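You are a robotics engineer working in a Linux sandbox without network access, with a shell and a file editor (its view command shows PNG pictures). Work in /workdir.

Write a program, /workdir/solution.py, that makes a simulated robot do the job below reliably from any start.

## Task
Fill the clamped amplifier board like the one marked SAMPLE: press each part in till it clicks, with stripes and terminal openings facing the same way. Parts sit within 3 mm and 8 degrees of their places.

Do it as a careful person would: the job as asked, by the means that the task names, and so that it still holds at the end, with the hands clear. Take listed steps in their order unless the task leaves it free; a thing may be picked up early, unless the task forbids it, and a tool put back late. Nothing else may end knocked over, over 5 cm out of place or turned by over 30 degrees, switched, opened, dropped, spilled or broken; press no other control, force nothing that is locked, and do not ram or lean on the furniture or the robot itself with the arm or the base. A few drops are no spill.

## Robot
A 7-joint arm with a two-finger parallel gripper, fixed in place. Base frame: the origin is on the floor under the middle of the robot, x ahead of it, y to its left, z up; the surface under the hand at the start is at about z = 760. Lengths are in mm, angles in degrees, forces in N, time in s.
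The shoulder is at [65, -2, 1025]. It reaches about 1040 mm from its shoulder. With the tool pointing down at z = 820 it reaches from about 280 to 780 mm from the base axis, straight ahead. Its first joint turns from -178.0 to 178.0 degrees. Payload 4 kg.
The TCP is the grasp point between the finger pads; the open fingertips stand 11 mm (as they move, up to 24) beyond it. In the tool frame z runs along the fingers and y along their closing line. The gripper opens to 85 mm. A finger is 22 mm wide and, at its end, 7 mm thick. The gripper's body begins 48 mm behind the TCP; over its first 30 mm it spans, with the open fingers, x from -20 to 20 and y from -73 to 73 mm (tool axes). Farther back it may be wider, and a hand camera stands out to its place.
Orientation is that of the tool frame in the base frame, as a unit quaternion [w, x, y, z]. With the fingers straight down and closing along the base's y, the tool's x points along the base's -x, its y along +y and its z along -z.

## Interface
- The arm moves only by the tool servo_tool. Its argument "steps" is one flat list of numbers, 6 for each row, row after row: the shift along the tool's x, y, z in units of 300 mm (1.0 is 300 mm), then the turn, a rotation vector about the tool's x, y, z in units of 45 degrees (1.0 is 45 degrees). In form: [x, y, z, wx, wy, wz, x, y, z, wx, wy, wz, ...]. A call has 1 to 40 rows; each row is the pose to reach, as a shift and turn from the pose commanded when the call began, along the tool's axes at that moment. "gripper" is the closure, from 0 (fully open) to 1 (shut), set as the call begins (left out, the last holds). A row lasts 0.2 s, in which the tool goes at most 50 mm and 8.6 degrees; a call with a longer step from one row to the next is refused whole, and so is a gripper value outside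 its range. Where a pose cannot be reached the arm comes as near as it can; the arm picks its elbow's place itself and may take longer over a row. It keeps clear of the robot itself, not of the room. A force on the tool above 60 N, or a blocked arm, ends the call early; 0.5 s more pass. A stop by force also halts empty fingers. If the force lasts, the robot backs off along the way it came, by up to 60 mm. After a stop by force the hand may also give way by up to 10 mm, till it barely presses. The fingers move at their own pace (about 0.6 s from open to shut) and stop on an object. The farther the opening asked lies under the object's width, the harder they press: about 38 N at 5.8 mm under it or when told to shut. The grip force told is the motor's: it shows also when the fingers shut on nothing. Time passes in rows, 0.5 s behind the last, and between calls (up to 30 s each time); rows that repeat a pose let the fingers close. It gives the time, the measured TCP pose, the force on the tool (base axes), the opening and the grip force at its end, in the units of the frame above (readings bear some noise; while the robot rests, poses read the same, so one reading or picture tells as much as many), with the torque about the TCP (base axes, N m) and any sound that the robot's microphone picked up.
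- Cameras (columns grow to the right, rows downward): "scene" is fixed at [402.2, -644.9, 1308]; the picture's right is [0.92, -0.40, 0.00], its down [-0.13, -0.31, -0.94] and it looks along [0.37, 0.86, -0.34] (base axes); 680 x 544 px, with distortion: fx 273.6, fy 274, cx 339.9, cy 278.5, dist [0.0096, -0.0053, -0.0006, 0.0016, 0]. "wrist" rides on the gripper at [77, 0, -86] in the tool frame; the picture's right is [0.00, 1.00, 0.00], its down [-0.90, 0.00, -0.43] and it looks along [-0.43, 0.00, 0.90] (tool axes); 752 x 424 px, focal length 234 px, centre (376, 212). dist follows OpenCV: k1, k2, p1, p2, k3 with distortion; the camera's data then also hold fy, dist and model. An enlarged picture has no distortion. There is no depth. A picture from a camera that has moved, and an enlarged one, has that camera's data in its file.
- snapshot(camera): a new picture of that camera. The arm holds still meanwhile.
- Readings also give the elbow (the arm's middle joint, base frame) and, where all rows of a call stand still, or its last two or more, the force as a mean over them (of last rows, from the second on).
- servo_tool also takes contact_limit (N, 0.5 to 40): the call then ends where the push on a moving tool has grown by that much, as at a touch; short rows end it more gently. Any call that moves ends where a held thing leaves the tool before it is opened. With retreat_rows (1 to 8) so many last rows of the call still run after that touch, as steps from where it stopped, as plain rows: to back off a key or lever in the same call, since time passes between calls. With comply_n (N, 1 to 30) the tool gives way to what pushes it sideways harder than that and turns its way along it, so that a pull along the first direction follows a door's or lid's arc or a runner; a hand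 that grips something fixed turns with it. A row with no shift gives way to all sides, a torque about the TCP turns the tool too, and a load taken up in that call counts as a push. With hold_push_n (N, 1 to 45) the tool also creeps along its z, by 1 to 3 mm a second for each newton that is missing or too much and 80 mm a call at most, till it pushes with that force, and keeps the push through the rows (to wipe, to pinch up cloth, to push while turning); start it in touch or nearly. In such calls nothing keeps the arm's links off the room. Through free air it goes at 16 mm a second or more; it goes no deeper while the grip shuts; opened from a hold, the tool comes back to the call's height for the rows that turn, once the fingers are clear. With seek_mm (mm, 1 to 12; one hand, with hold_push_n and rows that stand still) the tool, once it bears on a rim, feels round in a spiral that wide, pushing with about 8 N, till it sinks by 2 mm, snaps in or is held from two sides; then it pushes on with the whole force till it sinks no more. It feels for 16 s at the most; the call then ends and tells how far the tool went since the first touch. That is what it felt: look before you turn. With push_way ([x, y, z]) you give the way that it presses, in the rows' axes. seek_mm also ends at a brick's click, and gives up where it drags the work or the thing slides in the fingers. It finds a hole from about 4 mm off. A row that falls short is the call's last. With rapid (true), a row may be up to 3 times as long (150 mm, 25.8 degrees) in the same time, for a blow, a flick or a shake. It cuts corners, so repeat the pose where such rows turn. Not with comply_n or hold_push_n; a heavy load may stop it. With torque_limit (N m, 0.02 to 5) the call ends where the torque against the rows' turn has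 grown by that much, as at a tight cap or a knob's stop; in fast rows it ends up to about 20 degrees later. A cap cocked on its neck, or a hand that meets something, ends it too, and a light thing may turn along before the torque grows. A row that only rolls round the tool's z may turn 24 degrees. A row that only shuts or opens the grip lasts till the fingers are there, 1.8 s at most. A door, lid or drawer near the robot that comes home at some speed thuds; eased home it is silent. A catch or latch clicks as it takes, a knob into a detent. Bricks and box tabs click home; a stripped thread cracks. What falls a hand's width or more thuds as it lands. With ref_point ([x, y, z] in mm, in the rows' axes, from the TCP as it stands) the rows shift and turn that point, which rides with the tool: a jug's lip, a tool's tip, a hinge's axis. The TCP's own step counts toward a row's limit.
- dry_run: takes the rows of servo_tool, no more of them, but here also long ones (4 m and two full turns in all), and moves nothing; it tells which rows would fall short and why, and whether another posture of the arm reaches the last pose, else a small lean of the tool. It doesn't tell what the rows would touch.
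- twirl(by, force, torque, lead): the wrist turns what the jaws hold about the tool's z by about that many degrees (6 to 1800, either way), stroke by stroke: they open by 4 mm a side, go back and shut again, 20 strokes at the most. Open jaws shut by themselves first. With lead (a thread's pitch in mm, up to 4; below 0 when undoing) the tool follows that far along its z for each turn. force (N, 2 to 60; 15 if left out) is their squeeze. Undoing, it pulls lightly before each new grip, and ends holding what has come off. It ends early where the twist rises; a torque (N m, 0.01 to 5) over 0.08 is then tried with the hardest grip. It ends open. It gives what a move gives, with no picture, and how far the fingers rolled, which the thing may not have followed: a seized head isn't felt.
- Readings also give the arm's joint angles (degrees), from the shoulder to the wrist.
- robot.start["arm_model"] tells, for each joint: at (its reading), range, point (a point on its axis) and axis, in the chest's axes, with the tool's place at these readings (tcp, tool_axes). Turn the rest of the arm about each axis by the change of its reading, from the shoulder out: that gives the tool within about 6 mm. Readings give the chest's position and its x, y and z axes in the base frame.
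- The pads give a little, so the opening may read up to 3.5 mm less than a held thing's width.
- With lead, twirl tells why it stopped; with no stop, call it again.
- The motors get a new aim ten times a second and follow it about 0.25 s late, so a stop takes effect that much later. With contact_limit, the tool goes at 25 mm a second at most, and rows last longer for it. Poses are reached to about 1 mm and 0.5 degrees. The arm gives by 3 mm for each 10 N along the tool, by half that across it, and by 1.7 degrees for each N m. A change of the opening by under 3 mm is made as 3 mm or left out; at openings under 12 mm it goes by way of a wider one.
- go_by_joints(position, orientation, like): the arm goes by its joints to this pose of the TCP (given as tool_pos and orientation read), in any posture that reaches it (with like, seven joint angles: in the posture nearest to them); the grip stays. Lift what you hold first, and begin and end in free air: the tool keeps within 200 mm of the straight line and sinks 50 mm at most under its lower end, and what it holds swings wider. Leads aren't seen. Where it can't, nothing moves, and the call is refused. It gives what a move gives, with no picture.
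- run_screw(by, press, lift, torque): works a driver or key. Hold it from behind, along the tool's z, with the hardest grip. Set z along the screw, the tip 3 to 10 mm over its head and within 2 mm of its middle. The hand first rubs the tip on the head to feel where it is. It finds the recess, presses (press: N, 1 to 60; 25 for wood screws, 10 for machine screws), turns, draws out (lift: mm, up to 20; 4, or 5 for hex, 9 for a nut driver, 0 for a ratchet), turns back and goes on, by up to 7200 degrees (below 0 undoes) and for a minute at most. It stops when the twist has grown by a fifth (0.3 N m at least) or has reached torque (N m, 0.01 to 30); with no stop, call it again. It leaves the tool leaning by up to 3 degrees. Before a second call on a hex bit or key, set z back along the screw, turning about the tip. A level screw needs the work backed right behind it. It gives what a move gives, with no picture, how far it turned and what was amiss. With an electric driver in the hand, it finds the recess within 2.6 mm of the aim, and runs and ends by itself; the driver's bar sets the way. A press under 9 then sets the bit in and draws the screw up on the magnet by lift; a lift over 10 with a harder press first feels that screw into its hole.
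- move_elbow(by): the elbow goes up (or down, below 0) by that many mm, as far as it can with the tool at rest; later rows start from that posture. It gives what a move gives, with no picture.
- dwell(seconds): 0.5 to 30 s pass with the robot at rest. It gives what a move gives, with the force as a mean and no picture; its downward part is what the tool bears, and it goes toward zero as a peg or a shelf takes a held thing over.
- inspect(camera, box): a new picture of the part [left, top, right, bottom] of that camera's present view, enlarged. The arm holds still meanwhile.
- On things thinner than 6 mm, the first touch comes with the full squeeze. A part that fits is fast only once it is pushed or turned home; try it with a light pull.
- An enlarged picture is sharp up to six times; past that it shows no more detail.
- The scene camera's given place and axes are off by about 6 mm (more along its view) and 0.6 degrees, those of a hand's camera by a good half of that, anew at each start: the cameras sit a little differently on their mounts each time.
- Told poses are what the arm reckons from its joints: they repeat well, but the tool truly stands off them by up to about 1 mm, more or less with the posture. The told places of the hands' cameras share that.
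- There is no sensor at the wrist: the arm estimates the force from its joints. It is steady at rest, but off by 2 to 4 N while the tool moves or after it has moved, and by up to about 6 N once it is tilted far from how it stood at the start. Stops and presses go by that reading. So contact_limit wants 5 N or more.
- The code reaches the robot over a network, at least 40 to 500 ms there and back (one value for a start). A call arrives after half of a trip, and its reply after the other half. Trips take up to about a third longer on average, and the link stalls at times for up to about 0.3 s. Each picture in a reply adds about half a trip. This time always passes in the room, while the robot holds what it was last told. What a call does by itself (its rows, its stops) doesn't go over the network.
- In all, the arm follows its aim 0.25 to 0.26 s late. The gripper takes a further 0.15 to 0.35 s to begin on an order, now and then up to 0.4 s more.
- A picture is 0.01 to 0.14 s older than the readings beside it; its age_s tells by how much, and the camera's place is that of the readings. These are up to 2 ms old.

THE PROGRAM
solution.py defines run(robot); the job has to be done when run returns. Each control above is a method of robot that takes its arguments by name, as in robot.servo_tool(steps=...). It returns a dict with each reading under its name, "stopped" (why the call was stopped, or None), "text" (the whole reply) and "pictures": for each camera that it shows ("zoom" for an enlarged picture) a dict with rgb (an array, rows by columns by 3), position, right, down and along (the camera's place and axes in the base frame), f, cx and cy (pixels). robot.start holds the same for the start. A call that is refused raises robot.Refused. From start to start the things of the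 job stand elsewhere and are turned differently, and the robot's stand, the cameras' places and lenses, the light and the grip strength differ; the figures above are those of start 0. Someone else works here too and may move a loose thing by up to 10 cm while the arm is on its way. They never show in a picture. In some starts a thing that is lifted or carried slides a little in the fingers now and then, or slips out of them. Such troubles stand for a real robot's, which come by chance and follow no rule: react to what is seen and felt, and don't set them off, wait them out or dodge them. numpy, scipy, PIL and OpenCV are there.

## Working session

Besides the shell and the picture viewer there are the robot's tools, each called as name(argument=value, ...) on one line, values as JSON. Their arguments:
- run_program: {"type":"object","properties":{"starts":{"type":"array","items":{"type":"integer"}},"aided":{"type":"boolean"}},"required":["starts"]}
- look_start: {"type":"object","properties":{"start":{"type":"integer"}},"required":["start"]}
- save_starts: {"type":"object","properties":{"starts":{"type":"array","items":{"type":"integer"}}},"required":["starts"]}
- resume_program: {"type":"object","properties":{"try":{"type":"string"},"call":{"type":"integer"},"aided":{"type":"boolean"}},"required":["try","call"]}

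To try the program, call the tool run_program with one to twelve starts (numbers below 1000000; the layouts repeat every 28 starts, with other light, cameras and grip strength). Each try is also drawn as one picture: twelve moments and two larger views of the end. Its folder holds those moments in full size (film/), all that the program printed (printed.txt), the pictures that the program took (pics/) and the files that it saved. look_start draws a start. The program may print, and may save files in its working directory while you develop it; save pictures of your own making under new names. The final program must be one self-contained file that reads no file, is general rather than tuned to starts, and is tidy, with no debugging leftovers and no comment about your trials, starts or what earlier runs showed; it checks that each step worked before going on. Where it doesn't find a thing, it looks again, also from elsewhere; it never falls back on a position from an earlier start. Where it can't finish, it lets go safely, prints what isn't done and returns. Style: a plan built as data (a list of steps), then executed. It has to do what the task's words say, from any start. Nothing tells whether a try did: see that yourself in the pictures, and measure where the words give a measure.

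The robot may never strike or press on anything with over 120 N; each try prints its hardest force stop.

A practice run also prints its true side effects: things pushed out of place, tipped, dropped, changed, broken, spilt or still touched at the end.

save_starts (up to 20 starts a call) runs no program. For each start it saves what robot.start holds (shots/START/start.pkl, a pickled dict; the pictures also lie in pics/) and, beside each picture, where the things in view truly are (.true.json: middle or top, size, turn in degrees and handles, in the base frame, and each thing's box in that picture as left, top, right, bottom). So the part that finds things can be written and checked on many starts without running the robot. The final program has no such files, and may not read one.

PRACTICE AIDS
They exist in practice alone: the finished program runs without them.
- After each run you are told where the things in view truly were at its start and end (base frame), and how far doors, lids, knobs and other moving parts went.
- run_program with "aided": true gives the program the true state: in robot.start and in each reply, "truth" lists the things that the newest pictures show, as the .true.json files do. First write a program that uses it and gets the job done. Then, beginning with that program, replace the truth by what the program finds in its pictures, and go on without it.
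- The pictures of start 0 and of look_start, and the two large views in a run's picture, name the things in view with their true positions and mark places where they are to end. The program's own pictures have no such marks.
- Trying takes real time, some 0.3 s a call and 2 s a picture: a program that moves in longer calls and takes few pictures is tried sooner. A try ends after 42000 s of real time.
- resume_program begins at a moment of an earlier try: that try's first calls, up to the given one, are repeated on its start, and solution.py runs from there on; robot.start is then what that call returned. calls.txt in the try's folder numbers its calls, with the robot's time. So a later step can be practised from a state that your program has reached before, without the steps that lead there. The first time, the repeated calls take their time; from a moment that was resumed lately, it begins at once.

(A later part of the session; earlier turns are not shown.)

```bash
cd /workdir && cat src/p7_plan.py
```

```text
# ---------------------------------------------------------------- planning moves

CLEARANCES = [(4.0, 6), (3.0, 3), (2.0, 2), (1.5, 1), (1.5, 0)]  # play of each jaw, berth round other things
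SKIM, HEADROOM = 0.8, 5.0  # least gap under the fingers, and under the rest of the hand
TURNING = (45, 50, 55, 60, 64)


class Move:
    """One way to shift a part: 'insert', 'stand' or 'lay' it, so that its direction `up` points up.

    The fingers lean by one of `leans` when they take it and may reach `overhang` mm below its new underside.
    `targets` asks a planner for the poses in which it may end; grips of less merit than `least` are not used.
    A part that has to be levered out has a `seam`, along which the jaws best close.
    """

    def __init__(self, name, up, leans, overhang, targets, least=-np.inf, seam=None):
        self.name, self.up, self.leans, self.overhang = name, up, leans, overhang
        self.targets, self.least, self.seam = targets, least, seam


class Grip:
    """A way to take a part: the tool's pose, the opening before, the width held, and how good that is."""

    def __init__(self, tool, opening, width, merit):
        self.tool, self.opening, self.width, self.merit = tool, opening, width, merit
        side = tool.R[:, 1]
        self.up = unit(Z - side * side[2])


def release_gap(kind, target, tool, width):
    """How far above its target a part has to be let go for the fingers to stay off the ground."""
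    lowest = tool.p[2] + undersides(tool.R, width)[0][:, 2].min()
    return max((target @ kind.body)[:, 2].min() + SKIM - lowest, 0)


def closing_ways(part, move):
    """Nearly level directions for the jaws, each with a penalty."""
    R, level = part.pose.R, circle(1, 24)[:12]
    if not part.kind.round:
        own = list(R.T)
    elif abs(R[2, 2]) < 0.9:
        own = [R[:, 2], unit(np.cross(R[:, 2], Z))]
    else:
        own = list(level @ R.T)
    if move.seam is not None:
        return [(way, 0.6 * (1 - abs(way @ move.seam))) for way in own if abs(way[2]) < 0.35]
    ways = [(way, 0.25 * abs(way @ R[:, 2]) + 0.4 * abs(way @ R[:, 0]) * (move.name == "insert" and part.kind.pin > 0))
            for way in own if abs(way[2]) < 0.35 and abs(way @ R @ move.up) < 0.1]
    if move.name == "lay" and (R @ move.up)[2] > 0.7:
        askew = [(way, np.degrees(np.arccos(min(np.abs(np.dot(own, way)).max(), 1)))) for way in level]
        ways += [(way, 0.3 + 0.005 * off) for way, off in askew if off > 6]
    return ways


def grips(part, move, relief, play, least_bite, handicap):
    """The best grip for each direction of the jaws and each lean. A can's stripe best faces the camera."""
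    points, up = part.pose @ part.kind.points, part.pose.R @ move.up
    underside, found = (part.pose @ part.kind.body @ up).min(), []
    slides, lifts = np.arange(-22, 22.1, 2 if move.name == "lay" else 0.5), np.array([0, 1, 2, 3, 4, 6, 9, 13, 18])
    for way, penalty in closing_ways(part, move):
        along = points @ way
        width = np.ptp(along)
        squared = Pose(part.centre, part.kind.squared(part.pose.R, way))
        if angle_between(squared, part.pose) > 4:
            swept = squared @ (part.kind.cloud - part.kind.middle)
            penalty += 0.35 * (relief.at(swept) > swept[:, 2] + 2).any()
        opening = max(width + 2 * play, 12.5)
        middle = part.centre + way * (along.min() + width / 2 - part.centre @ way)
        faces = [face[::len(face) // 90 + 1]
                 for face in (points[along < along.min() + 0.2], points[along > along.max() - 0.2])]
        for side, lean in product((way, -way), move.leans):
            down = unit(side * side[2] - Z)
            R = np.column_stack([np.cross(side, down), side, down]) @ about(Y, lean)
            if R[:, 2] @ up > -0.42:
                continue
            tip = tip_reach(width)
            spots = middle - tip * R[:, 2] + slides[:, None] * unit(np.cross(side, Z))
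            fingers, palm = (np.vstack(pair) for pair in zip(undersides(R, opening), undersides(R, width)))
            rise = np.max([(relief.at(spots[:, None] + hand) + gap - spots[:, 2:] - hand[:, 2]).max(1)
                           for hand, gap in ((fingers, SKIM), (palm, HEADROOM))], 0)
            spots = (spots[:, None] + np.add.outer(rise, lifts)[..., None] * -down).reshape(-1, 3)
            bites = [np.minimum(tip - (face @ R[:, 2] - spots @ R[:, 2:]), FINGER - np.abs(face @ R[:, 0] - spots @ R[:, :1]))
                     for face in faces]
            share = np.min([ramp(bite, 0, 3).mean(1) * (bite.max(1) > least_bite) for bite in bites], 0)
            overhang = underside - spots @ up - min((rows[:, :3] @ (up @ R)).min() for rows in hand_surfaces(round(width)))
            intrusion = tip + spots @ R[:, 2] - (points @ R[:, 2]).min()
            merit = np.sqrt(share) - 0.04 * np.maximum(overhang + SKIM, 0) - 0.003 * np.abs(slides).repeat(len(lifts))
            merit[(share < 0.08) | (overhang > move.overhang) | (intrusion > PAD + 1)] = -np.inf
            best = merit.argmax()
            if merit[best] > -np.inf:
                slant = abs(lean) + angle(R[:, 2], -up)
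                averted = move.name == "insert" and part.kind.style == "can" and R[:, 0] @ part.pose.R[:, 0] < -0.1
                merit = merit[best] - penalty - handicap - 0.003 * slant - 0.25 * averted
                found.append(Grip(Pose(spots[best], R), opening, width, merit))
    return found


class Planner:
    """Chooses how a part is taken and where it is put next, on the way to its seat.

    Where nothing else will do it turns bold: it then allows twisted postures, more lean and a thinner bite.
    """

    def __init__(self, kinematics, bench, relief, slots, shunned, seat):
        self.kinematics, self.bench, self.slots, self.shunned, self.seat = kinematics, bench, slots, shunned, seat
        self.reliefs = {berth: relief.grown(berth) for _, berth in CLEARANCES}
        self.verdicts, self.bold = {}, False

    def moods(self):
        for self.bold in (False, True):
            self.verdicts = {}
            yield

    def reachable(self, tool):
        if self.bold:
            return self.kinematics.margin(tool, tool.shifted(25 * Z), twisting=True) > 2
        return self.kinematics.margin(tool, tool.at_height(max(self.bench.table + TRAVEL, tool.p[2] + 30))) > 4

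    def free_round(self, points, radius, berth):
        """Whether the foam is bare on a circle round each point."""
        return self.reliefs[berth].at(points[..., None, :] + circle(radius, 24)).max(-1) < points[..., 2] + 1

    @cached_property
    def free_spots(self):
        """Some points on the foam, well apart; best are those with room round them and no slot near."""
        foam, chosen = self.bench.foam, []
        spots = foam @ np.array([[x, y, 0] for x in range(-84, 85, 12) for y in range(-60, 49, 4)])
        room = sum(self.free_round(spots, radius, 6) for radius in range(0, 50, 10))
        gap = np.min([np.linalg.norm(spots - middle, axis=1) for middle, _ in self.slots] or [22], 0).clip(0, 22)
        for spot in spots[np.argsort(0.04 * np.linalg.norm(spots - foam.p, axis=1) - 10 * room - gap)]:
            if len(chosen) < 8 and all(np.linalg.norm(spot - other) > 30 for other in chosen):
                chosen.append(spot)
        return chosen

    def standing(self, kind, leave=None, roomy=False):
        """Poses in which the part can stand on the foam, with its pins in a slot other than the one it is to leave."""
        foam = self.bench.foam
        if not kind.pin:
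            return [Pose(spot, about(Z, yaw)) for spot in self.free_spots[:4] for yaw in range(0, 360, 30)]
        slots = [(length - kind.spacing - kind.pin_width, middle) for middle, length in self.slots
                 if (leave is None or np.linalg.norm((middle - leave)[:2]) > 10)
                 and (not roomy or all(self.free_round(middle, radius, 2) for radius in (14, 21, 28)))]
        slots.sort(key=lambda slot: 0.01 * np.linalg.norm(slot[1] - foam.p) - min(slot[0], 4))
        return [Pose(middle, foam.R @ about(Z, turn)) for play, middle in slots for turn in (0, 180)
                if play > (0.5 if kind in FUSES else 1)]

    def seated(self, turns):
        return [self.bench.board @ self.seat @ Pose(R=about(Z, turn)) for turn in turns]

    def lying(self, part, up):
        """Poses in which the part lies on the foam with that direction up, best with its pins away from the robot."""
        kind, R = part.kind, rot(shortest_turn(up, Z))
        for spot, turn in product(self.free_spots, (25, -25, 50, -50, 0, 80, -80, 110, -110, 150, -150)):
            turned = about(Z, heading(spot) + turn - heading(-R[:, 2])) @ R
            yield Pose(self.bench.drop(kind, turned[None], spot[None])[0], turned)

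    def moves(self, part):
        """What can be done with the part as it is, best first."""
        kind, bench = part.kind, self.bench
        up = bench.settled(kind, part.pose).R[2]
        stand = partial(Planner.standing, kind=kind, leave=part.centre if part.upright else None, roomy=part.blind)
        turns = (0,) if kind.keyed else range(0, 360, 180 if kind.pin else 30)
        seats = partial(Planner.seated, turns=turns)
        if part.upright:
            seam, overhang = (bench.foam.R[:, 1], -0.5) if bench.may_hold(part) else (None, -3)
            if part.blind:
                return [Move("stand", Z, (0,), overhang, stand, seam=seam)]
            leans = (0, 15, -15, 28, -28) if self.bold else (0,) if kind.pin else (0, 15, -15)
            return [Move("insert", Z, leans, overhang, seats, 0.1 if self.bold else 0.3, seam),
                    Move("stand", Z, (0, 15, -15, 30, 45), overhang if kind.pin else -0.5, stand, seam=seam)]
        fetch = Move("lay", up, (0, 15, -15, 30, -30, 45, 60), -0.3, partial(Planner.lying, part=part, up=up))
        if up[2] < -0.9:
            return [Move("lay", side, (-45, -35, -28, 45, 55), 0.5, partial(Planner.lying, part=part, up=side), -0.1)
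                    for side in (circle(1, 8) if kind.round else (Y, -Y))] + [fetch]
        if (part.pose.R @ up)[2] < 0.99:
            return [fetch]
        turn = Move("stand", Z, TURNING, 1.7 if kind.pin else 0.3, stand, -0.3 if part.origin else 0.2)
        shortcut = Move("insert", Z, TURNING, -3, seats, -0.3)
        return [turn, shortcut, fetch] if self.bold and kind is HEAT_SINK else [turn, fetch]

    def has_room(self, tool, opening, berth):
        fingers, palm = (points + tool.p for points in undersides(tool.R, opening))
        relief = self.reliefs[berth]
        return (fingers[:, 2] - relief.at(fingers)).min() > 0 and (palm[:, 2] - relief.at(palm)).min() > HEADROOM - 1

    def fits(self, kind, move, width, hold, target):
        """Whether the hand and the part have room at the target, and the arm gets there."""
        tool, body, on_board = target @ hold.inv(), target @ kind.body, move.name == "insert"
        gap = release_gap(kind, target, tool, width)
        return (gap <= max(move.overhang + 1.5, 0.6) and self.has_room(tool.shifted(gap * Z), width + 8, 2 if on_board else 3)
                and (body[:, 2] - self.reliefs[0 if on_board else 3].at(body)).min() > -1 and self.reachable(tool))

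    def levers(self, part, tool, width, least):
        """Ways of tilting the hand over a finger's outer edge, so that it holds the foam down as the pins come out."""
        level, ways = self.bench.foam.p[2], []
        for side in unit(np.outer((1, -1), tool.R[:, 1] * [1, 1, 0])):
            pivot, way = np.r_[(part.centre + side * (width / 2 + 3))[:2], level], []
            for tilt in range(2, 46, 2):
                tilted = Pose(pivot, about(np.cross(Z, side), tilt)) @ Pose(-pivot) @ tool
                tilted = tilted.at_height(level + 1.1 - undersides(tilted.R, width)[0][:, 2].min())
                if not self.has_room(tilted, width, 1) or self.kinematics.margin(tilted, tilted.shifted(10 * Z)) < 4:
                    break
                way.append(tilted.shifted(-min(0.4 * tilt, 4) * Z))
            ways.append((len(way) + 0.02 * (self.bench.foam.p - pivot) @ side, way))
        return [way for _, way in sorted(ways, key=lambda pair: -pair[0]) if 2 * len(way) >= least]

    def leads_on(self, kind, pose, origin):
        """Whether a part that is laid down like that can be stood up, or one that is stood like that be inserted."""
        if origin == "insert" or (abs(pose.R[2, 2]) > 0.5 if origin == "lay" else not kind.pin):
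            return True
        key = pose.p.tobytes() + pose.R.tobytes()
        if key not in self.verdicts:
            part = Part(kind, pose, origin=origin)
            self.verdicts[key] = any(self.attempt(part, move, CLEARANCES[:1 if origin == "lay" else 3])
                                     for move in self.moves(part)[:-1])
        return self.verdicts[key]

    def target(self, kind, move, width, hold):
        """Where a part that is held like that can go."""
        for target in move.targets(self):
            if self.leads_on(kind, target, move.name) and self.fits(kind, move, width, hold, target):
                return target
        return None

    def usable(self, grip):
        """Whether the arm gets to a grip, and no grip like it has failed before."""
        return self.reachable(grip.tool) and not any(
            angle_between(grip.tool, tool) < 12 and np.linalg.norm(grip.tool.p - tool.p) < 12 for tool in self.shunned)

    def attempt(self, part, move, clearances):
        found = [grip for rank, (play, berth) in enumerate(clearances)
                 for grip in grips(part, move, self.reliefs[berth], play, 1.2 if self.bold else 1.8, 0.1 * rank)
                 if grip.merit > move.least]
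        found.sort(key=lambda grip: -grip.merit)
        for tilt in (0,) if move.seam is None else (42, 32):
            for grip in islice(filter(self.usable, found), 60):
                if not tilt or self.levers(part, grip.tool, grip.width, tilt):
                    target = self.target(part.kind, move, grip.width, grip.tool.inv() @ part.pose)
                    if target:
                        return move, grip, target
        return None

    def first_move(self, part, clearances):
        return next(filter(None, (self.attempt(part, move, clearances) for move in self.moves(part))), None)

    def plan(self, part):
        """The next move for the part, with its grip and its target; None if there is no room to take it."""
        return next(filter(None, (self.first_move(part, CLEARANCES) for _ in self.moods())), None)

    def fingertips_on(self, spot, axes):
        """Those poses of the shut fingers with their tips on a spot, for which there is room."""
        for R in axes:
            tips = undersides(R, 0)[0]
            tool = Pose(spot - tips[tips[:, 2] < tips[:, 2].min() + 0.3].mean(0), R)
            if self.has_room(tool.shifted(-3 * Z), 0, 2) and self.reachable(tool):
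                yield tool

    def dragging(self, part):
        """A pose of the shut fingers on a lying part, and the shift that gets the part to where it can be taken."""
        kind, points = part.kind, part.pose @ part.kind.cloud
        axes = [tool_axes(yaw, lean) for lean, yaw in product((0, 20, 35, 50), range(0, 360, 20))]
        tools = list(self.fingertips_on(np.r_[part.centre[:2], points[:, 2].max()], axes))
        for length, way in product((12, 22, 34, 48), circle(1, 16)):
            path = np.outer(np.arange(4, length + 3, 2), way)
            moved = Part(kind, self.bench.settled(kind, part.pose.shifted(length * way)))
            if (self.reliefs[0].at(points + path[:, None]) > points[:, 2] + 1.5).any() \
                    or (self.bench.board.inv() @ moved.centre)[1] < self.bench.edge + 15:
                continue
            tool = next((tool for tool in tools if self.reachable(tool.shifted(path[-1]))
                         and all(self.has_room(tool.shifted(shift - 3 * Z), 0, 2) for shift in path[::3])), None)
            if tool and self.first_move(moved, CLEARANCES[1:3]):
                return tool, length * way, moved
        raise Trouble(f"there is no room to take the {kind.name} or to drag it out")

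    def parking(self, part, width, hold):
        """The move and the target for getting rid of a held part: on the foam, or else where it was."""
        up = self.bench.settled(part.kind, part.pose).R[2]
        move = (Move("stand", Z, (), 1.0, partial(Planner.standing, kind=part.kind)) if part.upright else
                Move("lay", up, (), 1.0, partial(Planner.lying, part=part, up=up)))
        target = (part.upright or not self.bench.on_foam(part.centre)) and self.target(part.kind, move, width, hold)
        return (move, target) if target else (Move("lay", Z, (), 0, None), part.pose)

    def pressing(self, part):
        """A pose of the shut fingers on top of a standing part."""
        axes = [tool_axes(heading(part.pose.R[:, 0]) + yaw) for yaw in (0, 180, 90, -90, 45, -45, 135, -135)]
        for tool in self.fingertips_on(part.pose @ (part.kind.height * Z), axes):
            return tool
        raise Trouble(f"there is no room to press the {part.kind.name}")
```

```bash
cd /workdir && sed -n 108,210p src/p8_job.py; cat dev/trace.py
```

```text
        view = self.hand.picture(self.arm.pose @ self.hold @ self.kind.middle, frame_size(self.kind))
        before, self.hold = self.hold, fit_in_hand(self.kind, self.hold, view)
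        rise = (view.tool.R @ (self.hold.p - before.p))[2]
        return angle(before.R[:, 2], self.hold.R[:, 2]) > 5 or not -3 < rise < 5

    def bring(self):
        """Carries the part over its target. One that has slid is not held well enough to be inserted."""
        self.arm.rise(10)
        for _ in range(3):
            self.hand.travel(self.tool.shifted(HOVER * Z))
            slid = self.check_hold()
            if slid and self.move.name == "insert":
                break
            if not self.planner.fits(self.kind, self.move, self.grip.width, self.hold, self.target):
                self.choose_target()
            elif not slid:
                return
        raise Trouble(f"the {self.kind.name} does not sit still in the fingers")

    def lay(self):
        self.arm.lower(self.tool, past=4, limit=5)

    def trials(self, gap):
        """Tool poses round the planned one, likeliest first, in which the pins may find the slot."""
        step = 0.8 if self.kind in FUSES else 1.5
        if self.part.blind:
            alongs, turns, doubt, count = (0,), np.arange(-90, 90, 11.25), 25, 64
        else:
            alongs, turns, doubt, count = (0, step, -step), range(-36, 37, 12), 12 if self.kind.round else 1, 24
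        options = sorted(product(alongs, (0, 0.9, -0.9, 1.8, -1.8, 2.7, -2.7), turns),
                         key=lambda option: np.linalg.norm([option[0] / 0.8, option[1], wrap(option[2], 90) / doubt]))
        for along, across, turn in options[:count if self.kind.round else 15]:
            for flip in (0, 180) if self.part.blind else (0,):
                goal = self.target @ Pose([along, across, 0], about(Z, turn + flip)) @ self.hold.inv()
                if self.planner.has_room(goal.shifted((gap + 1) * Z), self.grip.width, 1) and self.planner.reachable(goal):
                    yield goal
                    break

    def stand(self):
        """Lets the pins into the slot: they are in if they go all the way, or well deeper than beside it."""
        if not self.kind.pin:
            return self.lay()
        gap = release_gap(self.kind, self.target, self.tool, self.grip.width)
        goals, touches, deep = list(self.trials(gap)), [], max(2.2, gap + 1.3)
        while goals:
            goal = goals.pop(0)
            self.arm.move(goal.shifted(9.5 * Z))
            left = self.arm.lower(goal, past=-gap, limit=5)
            if left < deep:
                return
            if left > PIN + 3:
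                break
            self.arm.rise(4)
            deep = max(deep, min(left - 2, 4.0))
            goals[:0] = [earlier for height, earlier in touches if height < deep]
            touches = [touch for touch in [*touches, (left, goal)] if touch[0] >= deep]
        raise Trouble(f"the pins of the {self.kind.name} do not find the slot")

    def insert(self):
        """Feels for the holes and presses the part in, till it clicks or slides in the fingers."""
        self.clicks = self.arm.clicks
        entry, play = (PIN, 2.5) if self.kind.pin else (SHAFT, 5)
        for turn in (0, 9, -9, 18, -18) if self.kind.round else (0, 0):
            goal = self.target @ Pose(R=about(Z, turn)) @ self.hold.inv()
            self.arm.move(goal.shifted(HOVER * Z))
            touch = self.arm.lower(goal, past=3)
            if touch > entry + 3 and self.arm.lower(goal, past=3) > entry + 3.5:
                raise Trouble(f"something is in the way of the {self.kind.name}")
            if self.arm.clicks <= self.clicks:
                self.arm.seek(PUSH)
            *aside, height = self.arm.pose.p - goal.p
            if self.arm.clicks > self.clicks or (height < 0.5 * entry and np.hypot(*aside) < play):
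                self.arm.run([self.arm.aim.shifted(-0.7 * Z)])
                return
            if height < touch - 1.5:
                break
            self.arm.rise(12)
        raise Trouble(f"the {self.kind.name} does not find its holes")

    def release(self):
        self.arm.open_to(max(self.arm.opening + 8, 12.5))
        self.hold = self.hand.load = None
        self.arm.rise(np.clip(self.hand.table + TRAVEL - self.arm.aim.p[2], 25, 120))

    def give_up(self):
        """Lets go. A part that is still held is first put back, or stood in a slot if it was taken upright."""
        if self.hold and self.arm.opening > 1.5:
            self.move, self.target = self.planner.parking(self.part, self.grip.width, self.hold)
            self.arm.rise(10)
            self.hand.travel(self.tool.shifted(HOVER * Z))
            try:
                getattr(self, self.move.name)()
            except Trouble:
                self.lay()
            self.part = self.job.replace(self.part, Part(self.kind, self.target))
        self.release()


# ---------------------------------------------------------------- the job


class Job:
    """What is known of the bench and the parts, and the steps that fill the board."""


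# ---- development tracing
import resource as _res, fcntl as _fc, ctypes as _ct, time as _t, pickle as _pk, traceback as _tb
np.set_printoptions(suppress=True, linewidth=200, precision=1)
_S = dict(calls=0, pics=[], t0=_t.time(), job=None, shots=[], time=0)
_LOG = open('log.txt', 'w')
def _log(*a): print(f"[{_S['calls']} {_S['time']:.0f}s]", *a, file=_LOG, flush=True)
_T = {}
class _Stop(BaseException): pass
class _Robot:
    def __init__(s, r): s._r = r; s.start = r.start; s.Refused = r.Refused
    def __getattr__(s, n):
        f = getattr(s._r, n)
        def g(**k):
            _S['calls'] += 1
            t = _t.time(); rep = f(**k); _T[n[:4]] = _T.get(n[:4], 0) + _t.time() - t; _S['truth'] = rep.get('truth') or _S.get('truth')
            _S['last'] = rep; _S['time'] = rep.get('time_s', _S['time'])
            if rep.get('heard') and not (rep['heard'] == 'snap' and ('seek_mm' in k or 'hold_push_n' in k)): _log('HEARD', rep['heard'])
            if rep.get('stopped') and 'contact_limit' not in k and 'seek_mm' not in k: _log('STOP', n, rep['stopped'], [v for q, v in rep.items() if q.startswith('stopped in')], rep.get('joint angles'))
            return rep
        return g
def _crop(view, kind, pose, text, size=200):
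    img = np.clip(view.rgb[..., ::-1], 0, 255).astype('u1').copy()
    e = kind.fine.edges; way = unit(pose.inv() @ view.pose.p - e[:, :3]); sh, _ = edge_sight(e, lambda c: (way * c).sum(1))
    P = pose @ e[sh, :3]; P = P[~view.hidden(P)]
    for u, v in view.project(P): cv2.circle(img, (int(u), int(v)), 1, (0, 255, 0), -1)
    c = pose @ kind.middle; u, v = view.project(c); h = frame_size(kind) * .85 * view.scale(c)
    im = cv2.warpAffine(img, np.array([[size / 2 / h, 0, size / 2 - u * size / 2 / h], [0, size / 2 / h, size / 2 - v * size / 2 / h]]), (size, size))
    cv2.putText(im, f"{_S['calls']} {text}", (2, 12), 0, .42, (0, 255, 255), 1); _S['shots'].append(im)
def _wrap(owner, name, after):
    f = getattr(owner, name) if owner else globals()[name]
    def g(*a, **k):
        r = f(*a, **k); after(r, *a, **k); return r
    g.__name__ = name
    setattr(owner, name, g) if owner else globals().__setitem__(name, g)
def _pic(v, h, target, half):
    _S['view'] = v; _S['views'] = (_S.get('views', []) + [v])[-3:]
    _S['pics'].append(dict(call=_S['calls'], target=target, opening=h.arm.opening, foam=h.bench and (h.bench.foam.p, h.bench.foam.R)))
_wrap(Hand, 'picture', _pic)
def _pose(p):
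    b = _S['job'].bench; q = b.foam.inv() @ p.centre
    return f"{p.kind.name} at {q} tilt {angle(p.pose.R[:, 2], Z):.0f} score {p.score:.2f}"
def _err(kind, pose, R=np.eye(3)):
    c = pose @ ((kind.height - kind.pin) / 2 * Z); T = [t for t in _S.get('truth') or [] if 'centre' in t and np.linalg.norm(np.array(t['centre']) - c) < 15]
    if not T: return ''
    t = min(T, key=lambda t: np.linalg.norm(np.array(t['centre']) - c))
    return f" ERR {R.T @ (c - t['centre'])} yaw {wrap(heading(pose.R[:, 0]) - t['yaw'], 360 if kind.keyed else 180):.0f} tilt {t.get('tilt', 0)}"
def _study(r, job, part):
    _log('study', _pose(r) if r else f'NOT FOUND {_pose(part)}', f'moved {np.linalg.norm(r.centre - part.centre):.1f} {angle_between(r.pose, part.pose):.0f}' + _err(r.kind, r.pose) if r else '')
    p = r or part
    for v in _S['views'][-2:]: _crop(v, p.kind, p.pose, f'study {p.score if r else -1:.2f}')
_wrap(Job, 'study', _study)
_wrap(Job, '__init__', lambda r, job, robot: _S.update(job=job))
_wrap(Job, 'find_parts', lambda r, job: _log('found', len(job.parts), 'missing', [k.name for k in job.missing()], 'low', [_pose(p) for p in job.parts if p.score < .55]))
_wrap(Job, 'see_foam', lambda r, job: _log('foam', job.bench.board.inv() @ job.bench.foam.p, round(heading((job.bench.board.inv() @ job.bench.foam).R[:, 0]), 1), 'slots', len(job.slots)))
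def _rp(r, views, frame, place):
    _S['rp'] = _S.get('rp', '') + f" {place.name}:{r[0][2].name[0]}{'-' * int(r[0][3].R[0, 0] < 0)}{10 * r[0][1]:.0f}" + (f"/{100 * (1 - r[1][0] / r[0][0]):.0f}" if len(r) > 1 else '')
_wrap(None, 'read_place', _rp)
for _n in ('read_sample', 'check_board'): _wrap(Job, _n, lambda r, job: _log('sample', _S.pop('rp', ''), 'fitted', len(job.fitted), 'clicks', job.arm.clicks))
def _plan(r, t, *a):
    _S['centre'] = t.part.centre; g = t.grip; _log(f'PLAN {t.move.name} {t.kind.name}{"!" * t.planner.bold} lean {angle(g.tool.R[:, 2], -Z):.0f} w {g.width:.1f} open {g.opening:.1f} merit {g.merit:.2f}')
_wrap(Transfer, '__init__', _plan)
_judge = judge
def judge(kind, poses, views):
    r = _judge(kind, poses, views); _S['judged'] = (poses, r); return r
def _reach(r, t):
    poses, (ev, m) = _S['judged']; _crop(_S['view'], t.kind, poses[0], f'hover {m[0]:.2f}')
    _log(f'  hover match {m[0]:.2f} shift', t.part.centre - _S['centre'], 'J', t.arm.joints.round())
_wrap(Transfer, 'reach', _reach)
_wrap(Transfer, 'take', lambda r, t: _log('  took', t.arm.opening, 'F', _S['last']['force']))
def _inhand(r, kind, hold, view):
    _S.setdefault('hands', []).append((_S['calls'], kind.name, (hold.p, hold.R), _S.get('truth')))
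    _log(f'  in hand match shift', r @ kind.middle - hold @ kind.middle, 'turn', rotvec(r.R @ hold.R.T)[1].round(), _err(kind, view.tool @ r, view.tool.R)); _crop(view, kind, view.tool @ r, 'hand')
_wrap(None, 'fit_in_hand', _inhand)
_wrap(None, 'foam_came_along', lambda r, *a: _log('  foam came along', r, 'tilt %.0f' % angle(_S['job'].arm.aim.R[:, 2], -Z), _S['job'].arm.opening))
_wrap(Arm, 'lower', lambda r, a, *b, **k: _log(f'  lower left {r:.1f}', 'touch' if _S['last']['stopped'] else '', 'Fz', _S['last']['force'][2], _S['last'].get('heard') or ''))
_wrap(Arm, 'seek', lambda r, a, f, **k: _log('  seek', _S['last'].get('the tool went since the first touch'), _S['last'].get('heard'), (_S['last']['stopped'] or '')[15:70], 'Fz', _S['last']['force'][2]))
_wrap(Transfer, 'insert', lambda r, t: _log('  INSERTED', t.kind.name, t.arm.clicks, 'off', t.hand.bench.board.R.T @ (t.arm.pose.p - t.tool.p)))
_wrap(Planner, 'dragging', lambda r, pl, part: _log('  DRAG', pl.bench.foam.R.T @ r[1], 'lean %.0f' % angle(r[0].R[:, 2], -Z)))
_wrap(Arm, 'push', lambda r, a: _log('  push', _S['last'].get('heard'), _S['last']['force'], a.clicks))
_settle = Arm.settle
def _st(a): _S.setdefault('settle', []).append(np.r_[a.samples, a.pose.p - a.aim.p]); _settle(a)
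Arm.settle = _st
def _cap():
    if len(_S['troubles']) >= CAP: raise _Stop
_pp = lambda p: (p.p, p.R)
def _dump(job):
    pt = lambda p: (p.kind.name, _pp(p.pose), p.score, p.origin); h = job.hand
    if _S.get('cl') is not job.clutter: _S['cl'] = job.clutter; _S['cln'] = f"clutter{_S['calls']}.npz"; np.savez_compressed(_S['cln'], job.clutter.heights)
    _S.setdefault('states', {})[_S['calls']] = dict(parts=[pt(p) for p in job.parts], fitted={k.name: pt(p) for k, p in job.fitted.items()}, silent=[p.name for p in job.silent],
        seats={k.name: (v[0].name, _pp(v[1])) for k, v in job.seats.items()}, slots=job.slots, model=_pp(job.model), foam=_pp(job.bench.foam), clutter=_S['cln'], bias=job.arm.bias, shunned=[_pp(p) for p in job.shunned])
_fill, _planner = Job.fill, Job.planner
def _f(job, place): _dump(job); _log('==', place.name); _fill(job, place)
def _p(job, part, seat=None): _dump(job); return _planner(job, part, seat)
Job.fill, Job.planner = _f, _p
CAP = 14
_Trouble_init = Trouble.__init__
def _ti(s, *a): _Trouble_init(s, *a); _S['troubles'] = _S.get('troubles', []) + [f"{_S['calls']}:{a[0]}"]; _log('TROUBLE', *a, 'J', _S['job'].arm.joints.round()); _cap()
Trouble.__init__ = _ti
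_run = run
def run(robot):
    try: _run(_Robot(robot))
    except _Stop: pass
    except Exception: print(_tb.format_exc()[-900:])
    job = _S['job']; L = _S['shots']
    for k in range(0, len(L), 35):
        G = L[k:k + 35]; G += [0 * G[0]] * (-len(G) % 7)
        cv2.imwrite(f'shots{k // 35}.jpg', np.vstack([np.hstack(G[i:i + 7]) for i in range(0, len(G), 7)]))
    pk = lambda p: (p.p, p.R)
    if job.bench: _pk.dump(dict(pics=_S['pics'], states=_S.get('states'), hands=_S.get('hands'), settle=_S.get('settle'), fix=pk(job.hand.correction), balance=job.hand.balance, board=pk(job.bench.board), edge=job.bench.edge), open('state.pkl', 'wb'))
    print('END fitted', len(job.fitted), 'real s', round(_t.time() - _S['t0']), {k: round(v) for k, v in _T.items()}, 'troubles', len(_S.get('troubles', [])), 'MB', _res.getrusage(0).ru_maxrss // 1024, 'cpu', round(_t.process_time()))
_LOCK = open('/tmp/heavy.lock', 'w')
_wrap(Hand, 'survey', lambda r, *a: _fc.flock(_LOCK, _fc.LOCK_EX))
_search = Job.search
def _se(job, wide):
    try: _search(job, wide)
    finally: _ct.CDLL('libc.so.6').malloc_trim(0); _fc.flock(_LOCK, _fc.LOCK_UN)
Job.search = _se
```

```bash
cd /workdir && dev/log.sh runs/029_start14 900 1700 2>/dev/null | head -120 || true; cat dev/log.sh; cat dev/shots.py; cat dev/raw.py
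```

```text
#!/bin/bash
# log.sh RUN from to : condensed log
awk -v a=$2 -v b=$3 '{c=substr($1,2)+0; if(c>=a&&c<=b)print}' /workdir/runs/$1*/log.txt | grep -v -e ' foam \[' -e ' took' -e STOP -e 'hover match [01]\.[5-9]' -e 'hover match 1' -e 'lower left -\?0\.[0-9]  ' | sed -e 's/ [0-9]*s\]/]/' -e 's/  */ /g' -e 's/\[ /[/g' -e 's/capacitor/cap/' -e 's/terminal block/term/' -e 's/the arm was stopped on its way: //' -e 's/ score / s/' -e 's/ match//' -e 's/ Fz.*//' -e 's/2: it sank.*/sank/' -e '/hover/s/ J .*//' -e 's/lower left/L/' -e 's/ open [0-9.]*//' -e 's/ERR/E/' -e 's/ yaw / y/' -e 's/ tilt / t/g' -e 's/in hand shift/ih/' -e 's/ moved / m/' -e 's/study //' -e 's/ merit / m/' -e 's/INSERTED/INS/' | cut -c1-125
# usage: shots.py RUN regex lo hi  -> /tmp/g.jpg with crops whose log line matches
import sys,re,glob,cv2,numpy as np
d=sorted(glob.glob(f'/workdir/runs/{sys.argv[1]}*'))[0]; pat=sys.argv[2]; lo,hi=int(sys.argv[3]),int(sys.argv[4]); i=0; L=[]; C={}
for line in open(d+'/log.txt'):
    n=2 if '] study' in line else 1 if 'hover match' in line or 'in hand match' in line else 0
    c=int(line[1:].split()[0]) if line[0]=='[' else -1
    for k in range(i,i+n):
        if lo<=c<=hi and re.search(pat,line):
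            im=C.setdefault(k//35,cv2.imread(f'{d}/shots{k//35}.jpg')); r,q=divmod(k%35,7); L.append(im[200*r:200*r+200,200*q:200*q+200])
    i+=n
L=L[:35]; L+=[0*L[0]]*(-len(L)%7); cv2.imwrite('/tmp/g.jpg',np.vstack([np.hstack(L[i:i+7]) for i in range(0,len(L),7)]))
# usage: raw.py RUNDIR call call ... -> /tmp/g.jpg of the raw pictures at these inspect calls
import sys,glob,os,cv2,numpy as np
d=sorted(glob.glob(f'/workdir/runs/{sys.argv[1]}*'))[0]
calls=[int(l.split()[0]) for l in open(d+'/calls.txt') if l.strip().endswith('inspect')]
fs=sorted(glob.glob(d+'/pics/*_zoom.png'),key=lambda f:int(os.path.basename(f).split('_')[0]))
L=[]
for c in map(int,sys.argv[2:]):
    c=max(k for k in calls if k<=c); im=cv2.resize(cv2.imread(fs[calls.index(c)]),(466,263),interpolation=cv2.INTER_AREA); cv2.putText(im,str(c),(3,14),0,.5,(0,255,255),1); L.append(im)
L+=[0*L[0]]*(-len(L)%3); cv2.imwrite('/tmp/g.jpg',np.vstack([np.hstack(L[i:i+3]) for i in range(0,len(L),3)]))
```

```bash
cd /workdir && awk '{c=substr($1,2)+0; if(c>=930&&c<=1640)print}' runs/029_start14/log.txt | grep -v -e 'lower left' -e STOP | cut -c1-170 | head -90
```

```text
[931 2536s]   took 18.8 F [-0.5, 0.4, 1.8]
[934 2543s]   in hand match shift [0.2 0.  0.2] turn 0.0  ERR [ 0.8 -0.2 -1. ] yaw -0 tilt 0
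[942 2562s] study red fuse at [-93.1 -68.1   6. ] tilt 0 score 1.01 moved 1.3 0 ERR [-0.5 -0.2  0.4] yaw -0 tilt 0
[942 2562s] PLAN insert red fuse lean 0 w 5.0 open 13.0 merit 0.73
[945 2574s]   hover match 0.99 shift [-0.2  0.9  0. ] J [ 22.  48. -38.  86.  33.  57.  66.]
[947 2580s]   took 5.3 F [0.5, 0.2, 2.1]
[950 2586s]   in hand match shift [-0. -0. -0.] turn -0.0  ERR [ 0.6 -0.9 -0.5] yaw -0 tilt 1
[953 2603s]   seek [-0.8, -0.3, -1.3] snap 2: it sank and bears again, or is held from two sides;  Fz 4.4
[954 2604s]   INSERTED red fuse 17 off [-0.6 -0.7  1.4]
[956 2608s] == C6
[958 2613s] foam [270.8 -14.7  -7.6] 0.6 slots 16
[962 2620s] study purple capacitor at [-40.6 -58.3  10.1] tilt 1 score 0.84 moved 0.5 1 ERR [-1.   0.2 -0.6] yaw 0 tilt 0
[962 2620s] PLAN insert purple capacitor lean 0 w 13.0 open 21.0 merit 0.94
[965 2631s]   hover match 0.80 shift [-0.  -0.2  0. ] J [34. 44. -6. 83.  5. 53. 92.]
[967 2637s]   took 12.9 F [0.8, -0.1, 1.9]
[971 2643s]   foam came along False tilt 32 13.2
[975 2655s]   in hand match shift [ 0.  -0.1  3. ] turn -20.0  ERR [ 5.1  0.2 -0.9] yaw -30 tilt 39
[975 2655s] TROUBLE the purple capacitor does not sit still in the fingers J [ 74.  58.  39.  61. -35.  71. -83.]
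[1021 2742s] TROUBLE the pins of the purple capacitor do not find the slot J [ 63.  62.  42.  65. -18.  63. -82.]
[1045 2786s] study NOT FOUND purple capacitor at [ 0.8 17.7 10. ] tilt 0 score 1.00 
[1123 2929s] found 1 missing ['purple capacitor'] low []
[1123 2929s] == C6
[1201 3084s] found 1 missing ['purple capacitor'] low []
[1201 3084s] TROUBLE no purple capacitor is to be found J [ 77.  63.  36.  33. -32.  74. -55.]
[1210 3111s] sample  C1:l6/40 VOL:k7 K1:r8 L1:c4 C7:f4 C5:p6/38 C3:g7/31 J1:t7/12 J2:t6/6 C4:g4/15 L2:c3 K2:r8 C8:f4 BASS:k5 HS1:h6 C2:l6/43 F1:r4/102 fitted 17 clicks 17
[1288 3253s] found 1 missing ['purple capacitor'] low []
[1288 3253s] == F2
[1292 3274s] foam [269.6 -14.3  -7.6] 0.6 slots 0
[1312 3310s] study blue fuse at [-212.2  -89.8   -8.1] tilt 180 score 0.53 moved 0.1 179 ERR [-1.1 -0.3  0.4] yaw -0 tilt 180
[1312 3310s] TROUBLE there is no room to take the blue fuse or to drag it out J [ 80.  46.  41.  87. -33.  60. -57.]
[1313 3343s] == F2
[1317 3349s] foam [266.7 -14.7  -7.6] 1.7 slots 0
[1339 3390s] study blue fuse at [-210.6  -85.7   -8.1] tilt 180 score 0.57 moved 0.4 0 ERR [-1.1 -0.7  0.4] yaw -0 tilt 180
[1339 3390s] TROUBLE there is no room to take the blue fuse or to drag it out J [ 62.  39.  19.  91. -15.  52.  25.]
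[1340 3422s] == C6
[1418 3562s] found 1 missing ['purple capacitor'] low []
[1418 3562s] TROUBLE no purple capacitor is to be found J [ 73.  61.  18.  35. -15.  71. -60.]
[1419 3576s] == C6
[1497 3716s] found 1 missing ['purple capacitor'] low []
[1497 3716s] TROUBLE no purple capacitor is to be found J [ 76.  61.  28.  35. -24.  72. -57.]
[1506 3743s] sample  C1:l6/39 VOL:k7 K1:r8 L1:c4 C7:f5 C5:p7/34 C3:g7/32 J1:t7/11 J2:t6/7 C4:g4/20 L2:c3 K2:r8 C8:f4 BASS:k5 HS1:h6 C2:l6/42 F1:r4/100 fitted 17 clicks 17
[1584 3883s] found 1 missing ['purple capacitor'] low []
[1584 3883s] == F2
[1588 3904s] foam [264.7 -14.1  -7.6] 2.1 slots 0
[1610 3945s] study blue fuse at [-209.2  -84.7   -8. ] tilt 180 score 0.59 moved 0.4 180 ERR [-1.  -0.8  0.4] yaw -0 tilt 180
[1610 3945s] TROUBLE there is no room to take the blue fuse or to drag it out J [ 62.  39.  18.  91. -14.  52.  25.]
[1611 3977s] == F2
[1617 3987s] foam [199.9 -99.2  -7.6] -66.2 slots 13
[1631 4016s] study blue fuse at [ -50.2 -132.2   -8. ] tilt 180 score 0.59 moved 0.2 0 ERR [-1.1 -0.7  0.3] yaw -0 tilt 180
[1631 4016s] TROUBLE there is no room to take the blue fuse or to drag it out J [ 61.  39.  17.  91. -14.  52.  24.]
[1632 4048s] == C6
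```

```bash
cd /workdir && python dev/raw.py 029_start14 958 965 969 971 975 1045 1292 1588 1617 && cat runs/029_start14/printed.txt | tail -20; ls runs/029_start14 | head -30
```

```text
fit L1: the choke is no longer where it was
fit F2: there is no room to take the blue fuse
fit F2: there is no room to take the blue fuse
fit C6: the purple capacitor does not sit still in the fingers
fit C6: no purple capacitor is to be found
fit F2: there is no room to take the blue fuse or to drag it out
fit F2: there is no room to take the blue fuse or to drag it out
fit C6: no purple capacitor is to be found
fit C6: no purple capacitor is to be found
fit F2: there is no room to take the blue fuse or to drag it out
fit F2: there is no room to take the blue fuse or to drag it out
fit C6: no purple capacitor is to be found
END fitted 17 real s 5946 {'serv': 3407, 'snap': 6, 'insp': 568, 'move': 49} troubles 14 MB 669 cpu 820
calls.txt
clutter1123.npz
clutter1288.npz
clutter1312.npz
clutter1339.npz
clutter1419.npz
clutter1584.npz
clutter1610.npz
clutter1631.npz
clutter1672.npz
clutter1774.npz
clutter230.npz
clutter72.npz
clutter889.npz
film
film.png
log.txt
pics
printed.txt
shots0.jpg
shots1.jpg
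shots2.jpg
shots3.jpg
shots4.jpg
shots5.jpg
solution.py
state.pkl
```

View /tmp/g.jpg

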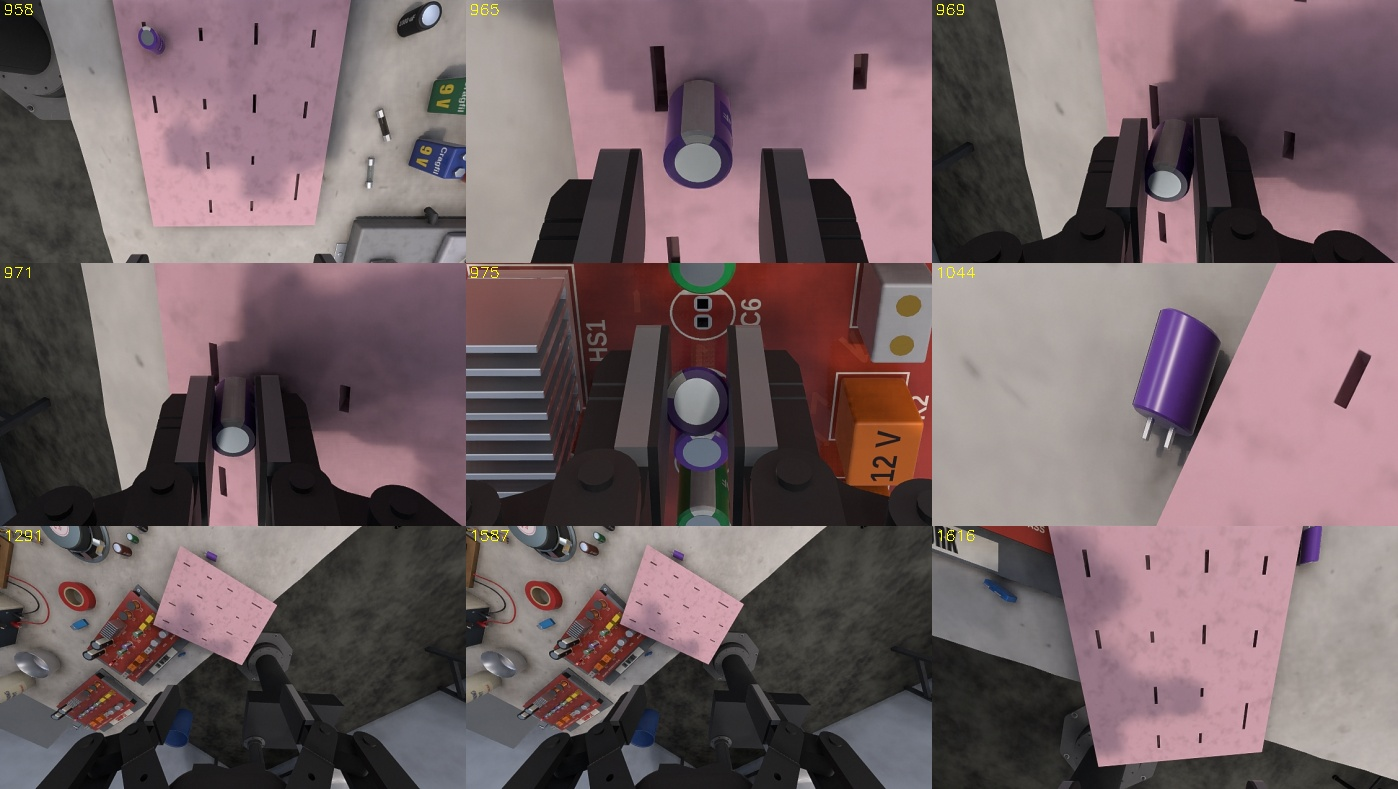

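```bash
cd /workdir && sed -n '964,982p' runs/029_start14/calls.txt | cut -c1-220; awk '{c=substr($1,2)+0; if(c>=965&&c<=990)print}' runs/029_start14/log.txt | cut -c1-200; ls runs/029_start14/film; cat src/p1_base.py | sed -n 130,293p
```

```text
964 2630.7 s servo_tool
965 2631.1 s inspect
966 2635.5 s servo_tool
967 2637.0 s servo_tool
968 2641.2 s servo_tool
969 2641.6 s inspect
970 2643.3 s servo_tool
971 2643.8 s inspect
972 2646.5 s servo_tool
973 2648.1 s servo_tool
974 2654.8 s servo_tool
975 2655.2 s inspect
976 2657.8 s servo_tool
977 2662.1 s servo_tool
978 2663.6 s servo_tool
979 2665.7 s servo_tool
980 2667.0 s servo_tool
981 2668.5 s servo_tool
982 2670.8 s servo_tool
[965 2631s]   hover match 0.80 shift [-0.  -0.2  0. ] J [34. 44. -6. 83.  5. 53. 92.]
[966 2636s]   lower left -0.6  Fz 1.7 
[967 2637s]   took 12.9 F [0.8, -0.1, 1.9]
[971 2643s]   foam came along False tilt 32 13.2
[975 2655s]   in hand match shift [ 0.  -0.1  3. ] turn -20.0  ERR [ 5.1  0.2 -0.9] yaw -30 tilt 39
[975 2655s] TROUBLE the purple capacitor does not sit still in the fingers J [ 74.  58.  39.  61. -35.  71. -83.]
[979 2666s]   lower left 7.3 touch Fz 1.4 
[982 2671s]   lower left 7.0 touch Fz -0.3 
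[985 2676s]   lower left 7.4 touch Fz 1.2 
[988 2681s]   lower left 6.7 touch Fz 2.0 
00_0s.png
01_93s.png
02_183s.png
03_375s.png
04_741s.png
05_1146s.png
06_1415s.png
07_1950s.png
08_2664s.png
09_3448s.png
10_3833s.png
11_4481s.png
        """
        weight = np.array([0.2, 0.2, 0.2, 1, 1, 1])
        joints, margin = np.array(joints, float), np.inf
        for goal in poses:
            for _ in range(12):
                tool, jacobian = self.forward(joints)
                error = weight * np.r_[goal.p - tool.p, rotvec(goal.R @ tool.R.T)]
                if np.abs(error).max() < 0.1:
                    break
                J = weight[:, None] * jacobian
                inverse = J.T @ np.linalg.inv(J @ J.T + 0.003 * np.eye(6))
                step = inverse @ error
                joints = joints + step * min(1, 25 / np.abs(step).max())
            else:
                return joints, -np.inf
            room = np.minimum(joints - self.low, self.high - joints)
            margin = min(margin, room[:6].min(), joints[3] - 17, np.inf if twisting else joints[5] - 6)
        return joints, margin if twisting else min(margin, room[6] - 20)

    def seed(self, pose):
        """A rough elbow-up posture for the pose."""
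        azimuth = heading(pose.p)
        return np.array([azimuth, 50, 0, 65, 0, 65, wrap(swing_twist(pose.R)[1] - azimuth + 180)])

    def margin(self, *poses, twisting=False):
        """How many degrees the joints keep from their limits through these poses."""
        return self.follow(self.seed(poses[0]), poses, twisting)[1]

    def within_reach(self, pose):
        """The pose, drawn toward the base as far as is needed to keep the elbow bent."""
        *level, height = pose @ self.wrist - self.shoulder
        excess = np.hypot(*level) - np.sqrt(max(self.span ** 2 - height ** 2, 0))
        return pose.shifted(-max(excess, 0) * unit(np.r_[level, 0]))


def blend(a, b, laps=0, step=40.0, turn=7.5):
    """Poses along the straight way from a to b, with extra whole turns of the yaw."""
    (swing_a, yaw_a), (swing_b, yaw_b) = swing_twist(a.R), swing_twist(b.R)
    twist = wrap(yaw_b - yaw_a) + 360 * laps
    turning = abs(twist) + np.linalg.norm(swing_b - swing_a)
    count = int(np.ceil(max(1, np.linalg.norm(b.p - a.p) / step, turning / turn)))
    return [Pose(a.p + t * (b.p - a.p), rot(swing_a + t * (swing_b - swing_a)) @ tool_axes(yaw_a + t * twist))
            for t in np.arange(1, count + 1) / count]


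SHORT = "it fell short"


class Arm:
    """Moves the tool along poses given in the base frame.

    `aim` is the pose that was last commanded; `clicks` counts the parts heard to go home, less those that came out.
    """

    def __init__(self, robot):
        self.robot = robot
        self.kinematics = Kinematics(robot.start)
        self.bias, self.clicks, self.touched = np.zeros(3), 0, False
        self.note(robot.start)
        self.aim, self.samples = self.pose, 1

    def note(self, reply):
        w, x, y, z = reply["orientation"]
        self.pose = Pose(reply["tool_pos"] + self.bias, Rotation.from_quat([x, y, z, w]).as_matrix())
        self.joints = np.array(reply["joint angles"])
        self.opening = reply["opening"]
        heard = str(reply.get("heard"))
        self.clicks += heard.count("snap") + heard.count("click") - heard.count("pop")

    def adjust(self, seen):
        """Takes in the tool's pose as a picture's data tell it, which is finer than the readings."""
        self.bias += 0.1 * (seen.p - self.pose.p)
        self.pose = seen

    def run(self, poses, **options):
        """Runs the poses as rows; returns why that was stopped, or None."""
        for first in range(0, len(poses), 40):
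            rows = [self.aim.inv() @ pose for pose in poses[first:first + 40]]
            steps = np.concatenate([np.r_[row.p / 300, rotvec(row.R) / 45] for row in rows])
            reply = self.robot.servo_tool(steps=steps.tolist(), **options)
            self.note(reply)
            self.aim = poses[first + len(rows) - 1]
            if reply["stopped"] or np.linalg.norm(self.aim.p - self.pose.p) > 8:
                self.aim, self.samples = self.pose, 0
                return reply["stopped"] or SHORT
        return None

    def way(self, goal, step=40.0):
        """Rows straight to the goal, turning the way round that the wrist allows."""
        twist = wrap(swing_twist(goal.R)[1] - swing_twist(self.aim.R)[1])
        options = []
        for laps in (0, -np.sign(twist)):
            rows = [*map(self.kinematics.within_reach, blend(self.aim, goal, laps, step)[:-1]), goal]
            joints, margin = self.kinematics.follow(self.joints, rows[:-1:2] + rows[-1:])
            options.append((abs(joints[6]) + 500 * (margin < -30), rows))
            if options[-1][0] < 155:
                break
        return min(options, key=lambda option: option[0])[1]

    def settle(self):
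        """In free air the readings tell what pose is commanded."""
        error = np.r_[self.pose.p - self.aim.p, rotvec(self.pose.R @ self.aim.R.T)]
        self.samples = 1 if np.abs(error).max() > 1.6 else min(self.samples + 1, 4)
        self.aim = self.aim.nudged(error / self.samples)

    def move(self, goal, route=None, **options):
        """Goes through free air, straight or by the rows that `route` makes for the goal."""
        for _ in range(2):
            stopped = self.run((route or self.way)(goal) + [goal] * 2, **options)
            if stopped != SHORT:
                break
        if stopped:
            raise Trouble(f"the arm was stopped on its way: {stopped}")
        self.settle()

    def lower(self, goal, past=0.0, limit=6.0, up=Z):
        """Goes down to `past` mm beyond the goal, or to a touch; returns the height left above the goal."""
        start = (self.aim.p - goal.p) @ up
        heights = np.r_[np.arange(start - 3, 9, -3), np.arange(min(start - 1, 8), -past, -1.0), -past]
        self.touched = bool(self.run([goal.shifted(height * up) for height in heights], contact_limit=limit))
        left = (self.pose.p - goal.p) @ up
        if self.touched:
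            self.aim = goal.shifted(left * up)
        return left

    def rise(self, height):
        """Goes straight up, gently at first."""
        steps = [z for z in (2, 5, 10, 18, 30, 55, 80, 110) if z < height] + [height]
        stopped = self.run([self.kinematics.within_reach(self.aim.shifted(z * Z)) for z in steps])
        if stopped not in (None, SHORT):
            raise Trouble(f"the arm could not rise: {stopped}")

    def push(self):
        """Presses down on what it touches till a click is heard: slowly, then with a little more swing."""
        clicks = self.clicks
        for step in (2, 3):
            stopped = self.run([self.aim.shifted(-depth * Z) for depth in range(step, 25, step)], contact_limit=40)
            if self.clicks > clicks or not stopped:
                return

    def seek(self, force):
        """Feels round for an opening underneath and pushes down into it."""
        self.run([self.aim] * 2, hold_push_n=force, seek_mm=3, push_way=(-self.aim.R[2]).tolist())
        self.aim, self.samples = self.pose, 0

    def open_to(self, opening):
        self.run([self.aim], gripper=closure(opening))

    def raise_elbow(self):
        if abs(self.joints[2]) > 25:
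            self.note(self.robot.move_elbow(by=150))

    def unwind(self, point):
        """Takes up the plain elbow-up posture, with the fingers down at that point."""
        home = Pose(point, tool_axes(heading(point) + 180))
        joints = self.kinematics.follow(self.kinematics.seed(home), [home])[0]
        x, y, z, w = Rotation.from_matrix(home.R).as_quat().tolist()
        self.note(self.robot.go_by_joints(position=home.p.tolist(), orientation=[w, x, y, z], like=joints.tolist()))
        self.aim, self.samples = self.pose, 0


def closure(opening):
    """The gripper's setting for an opening."""
    return float(np.clip(1 - (opening - 0.4) / 85, 0, 1))
```

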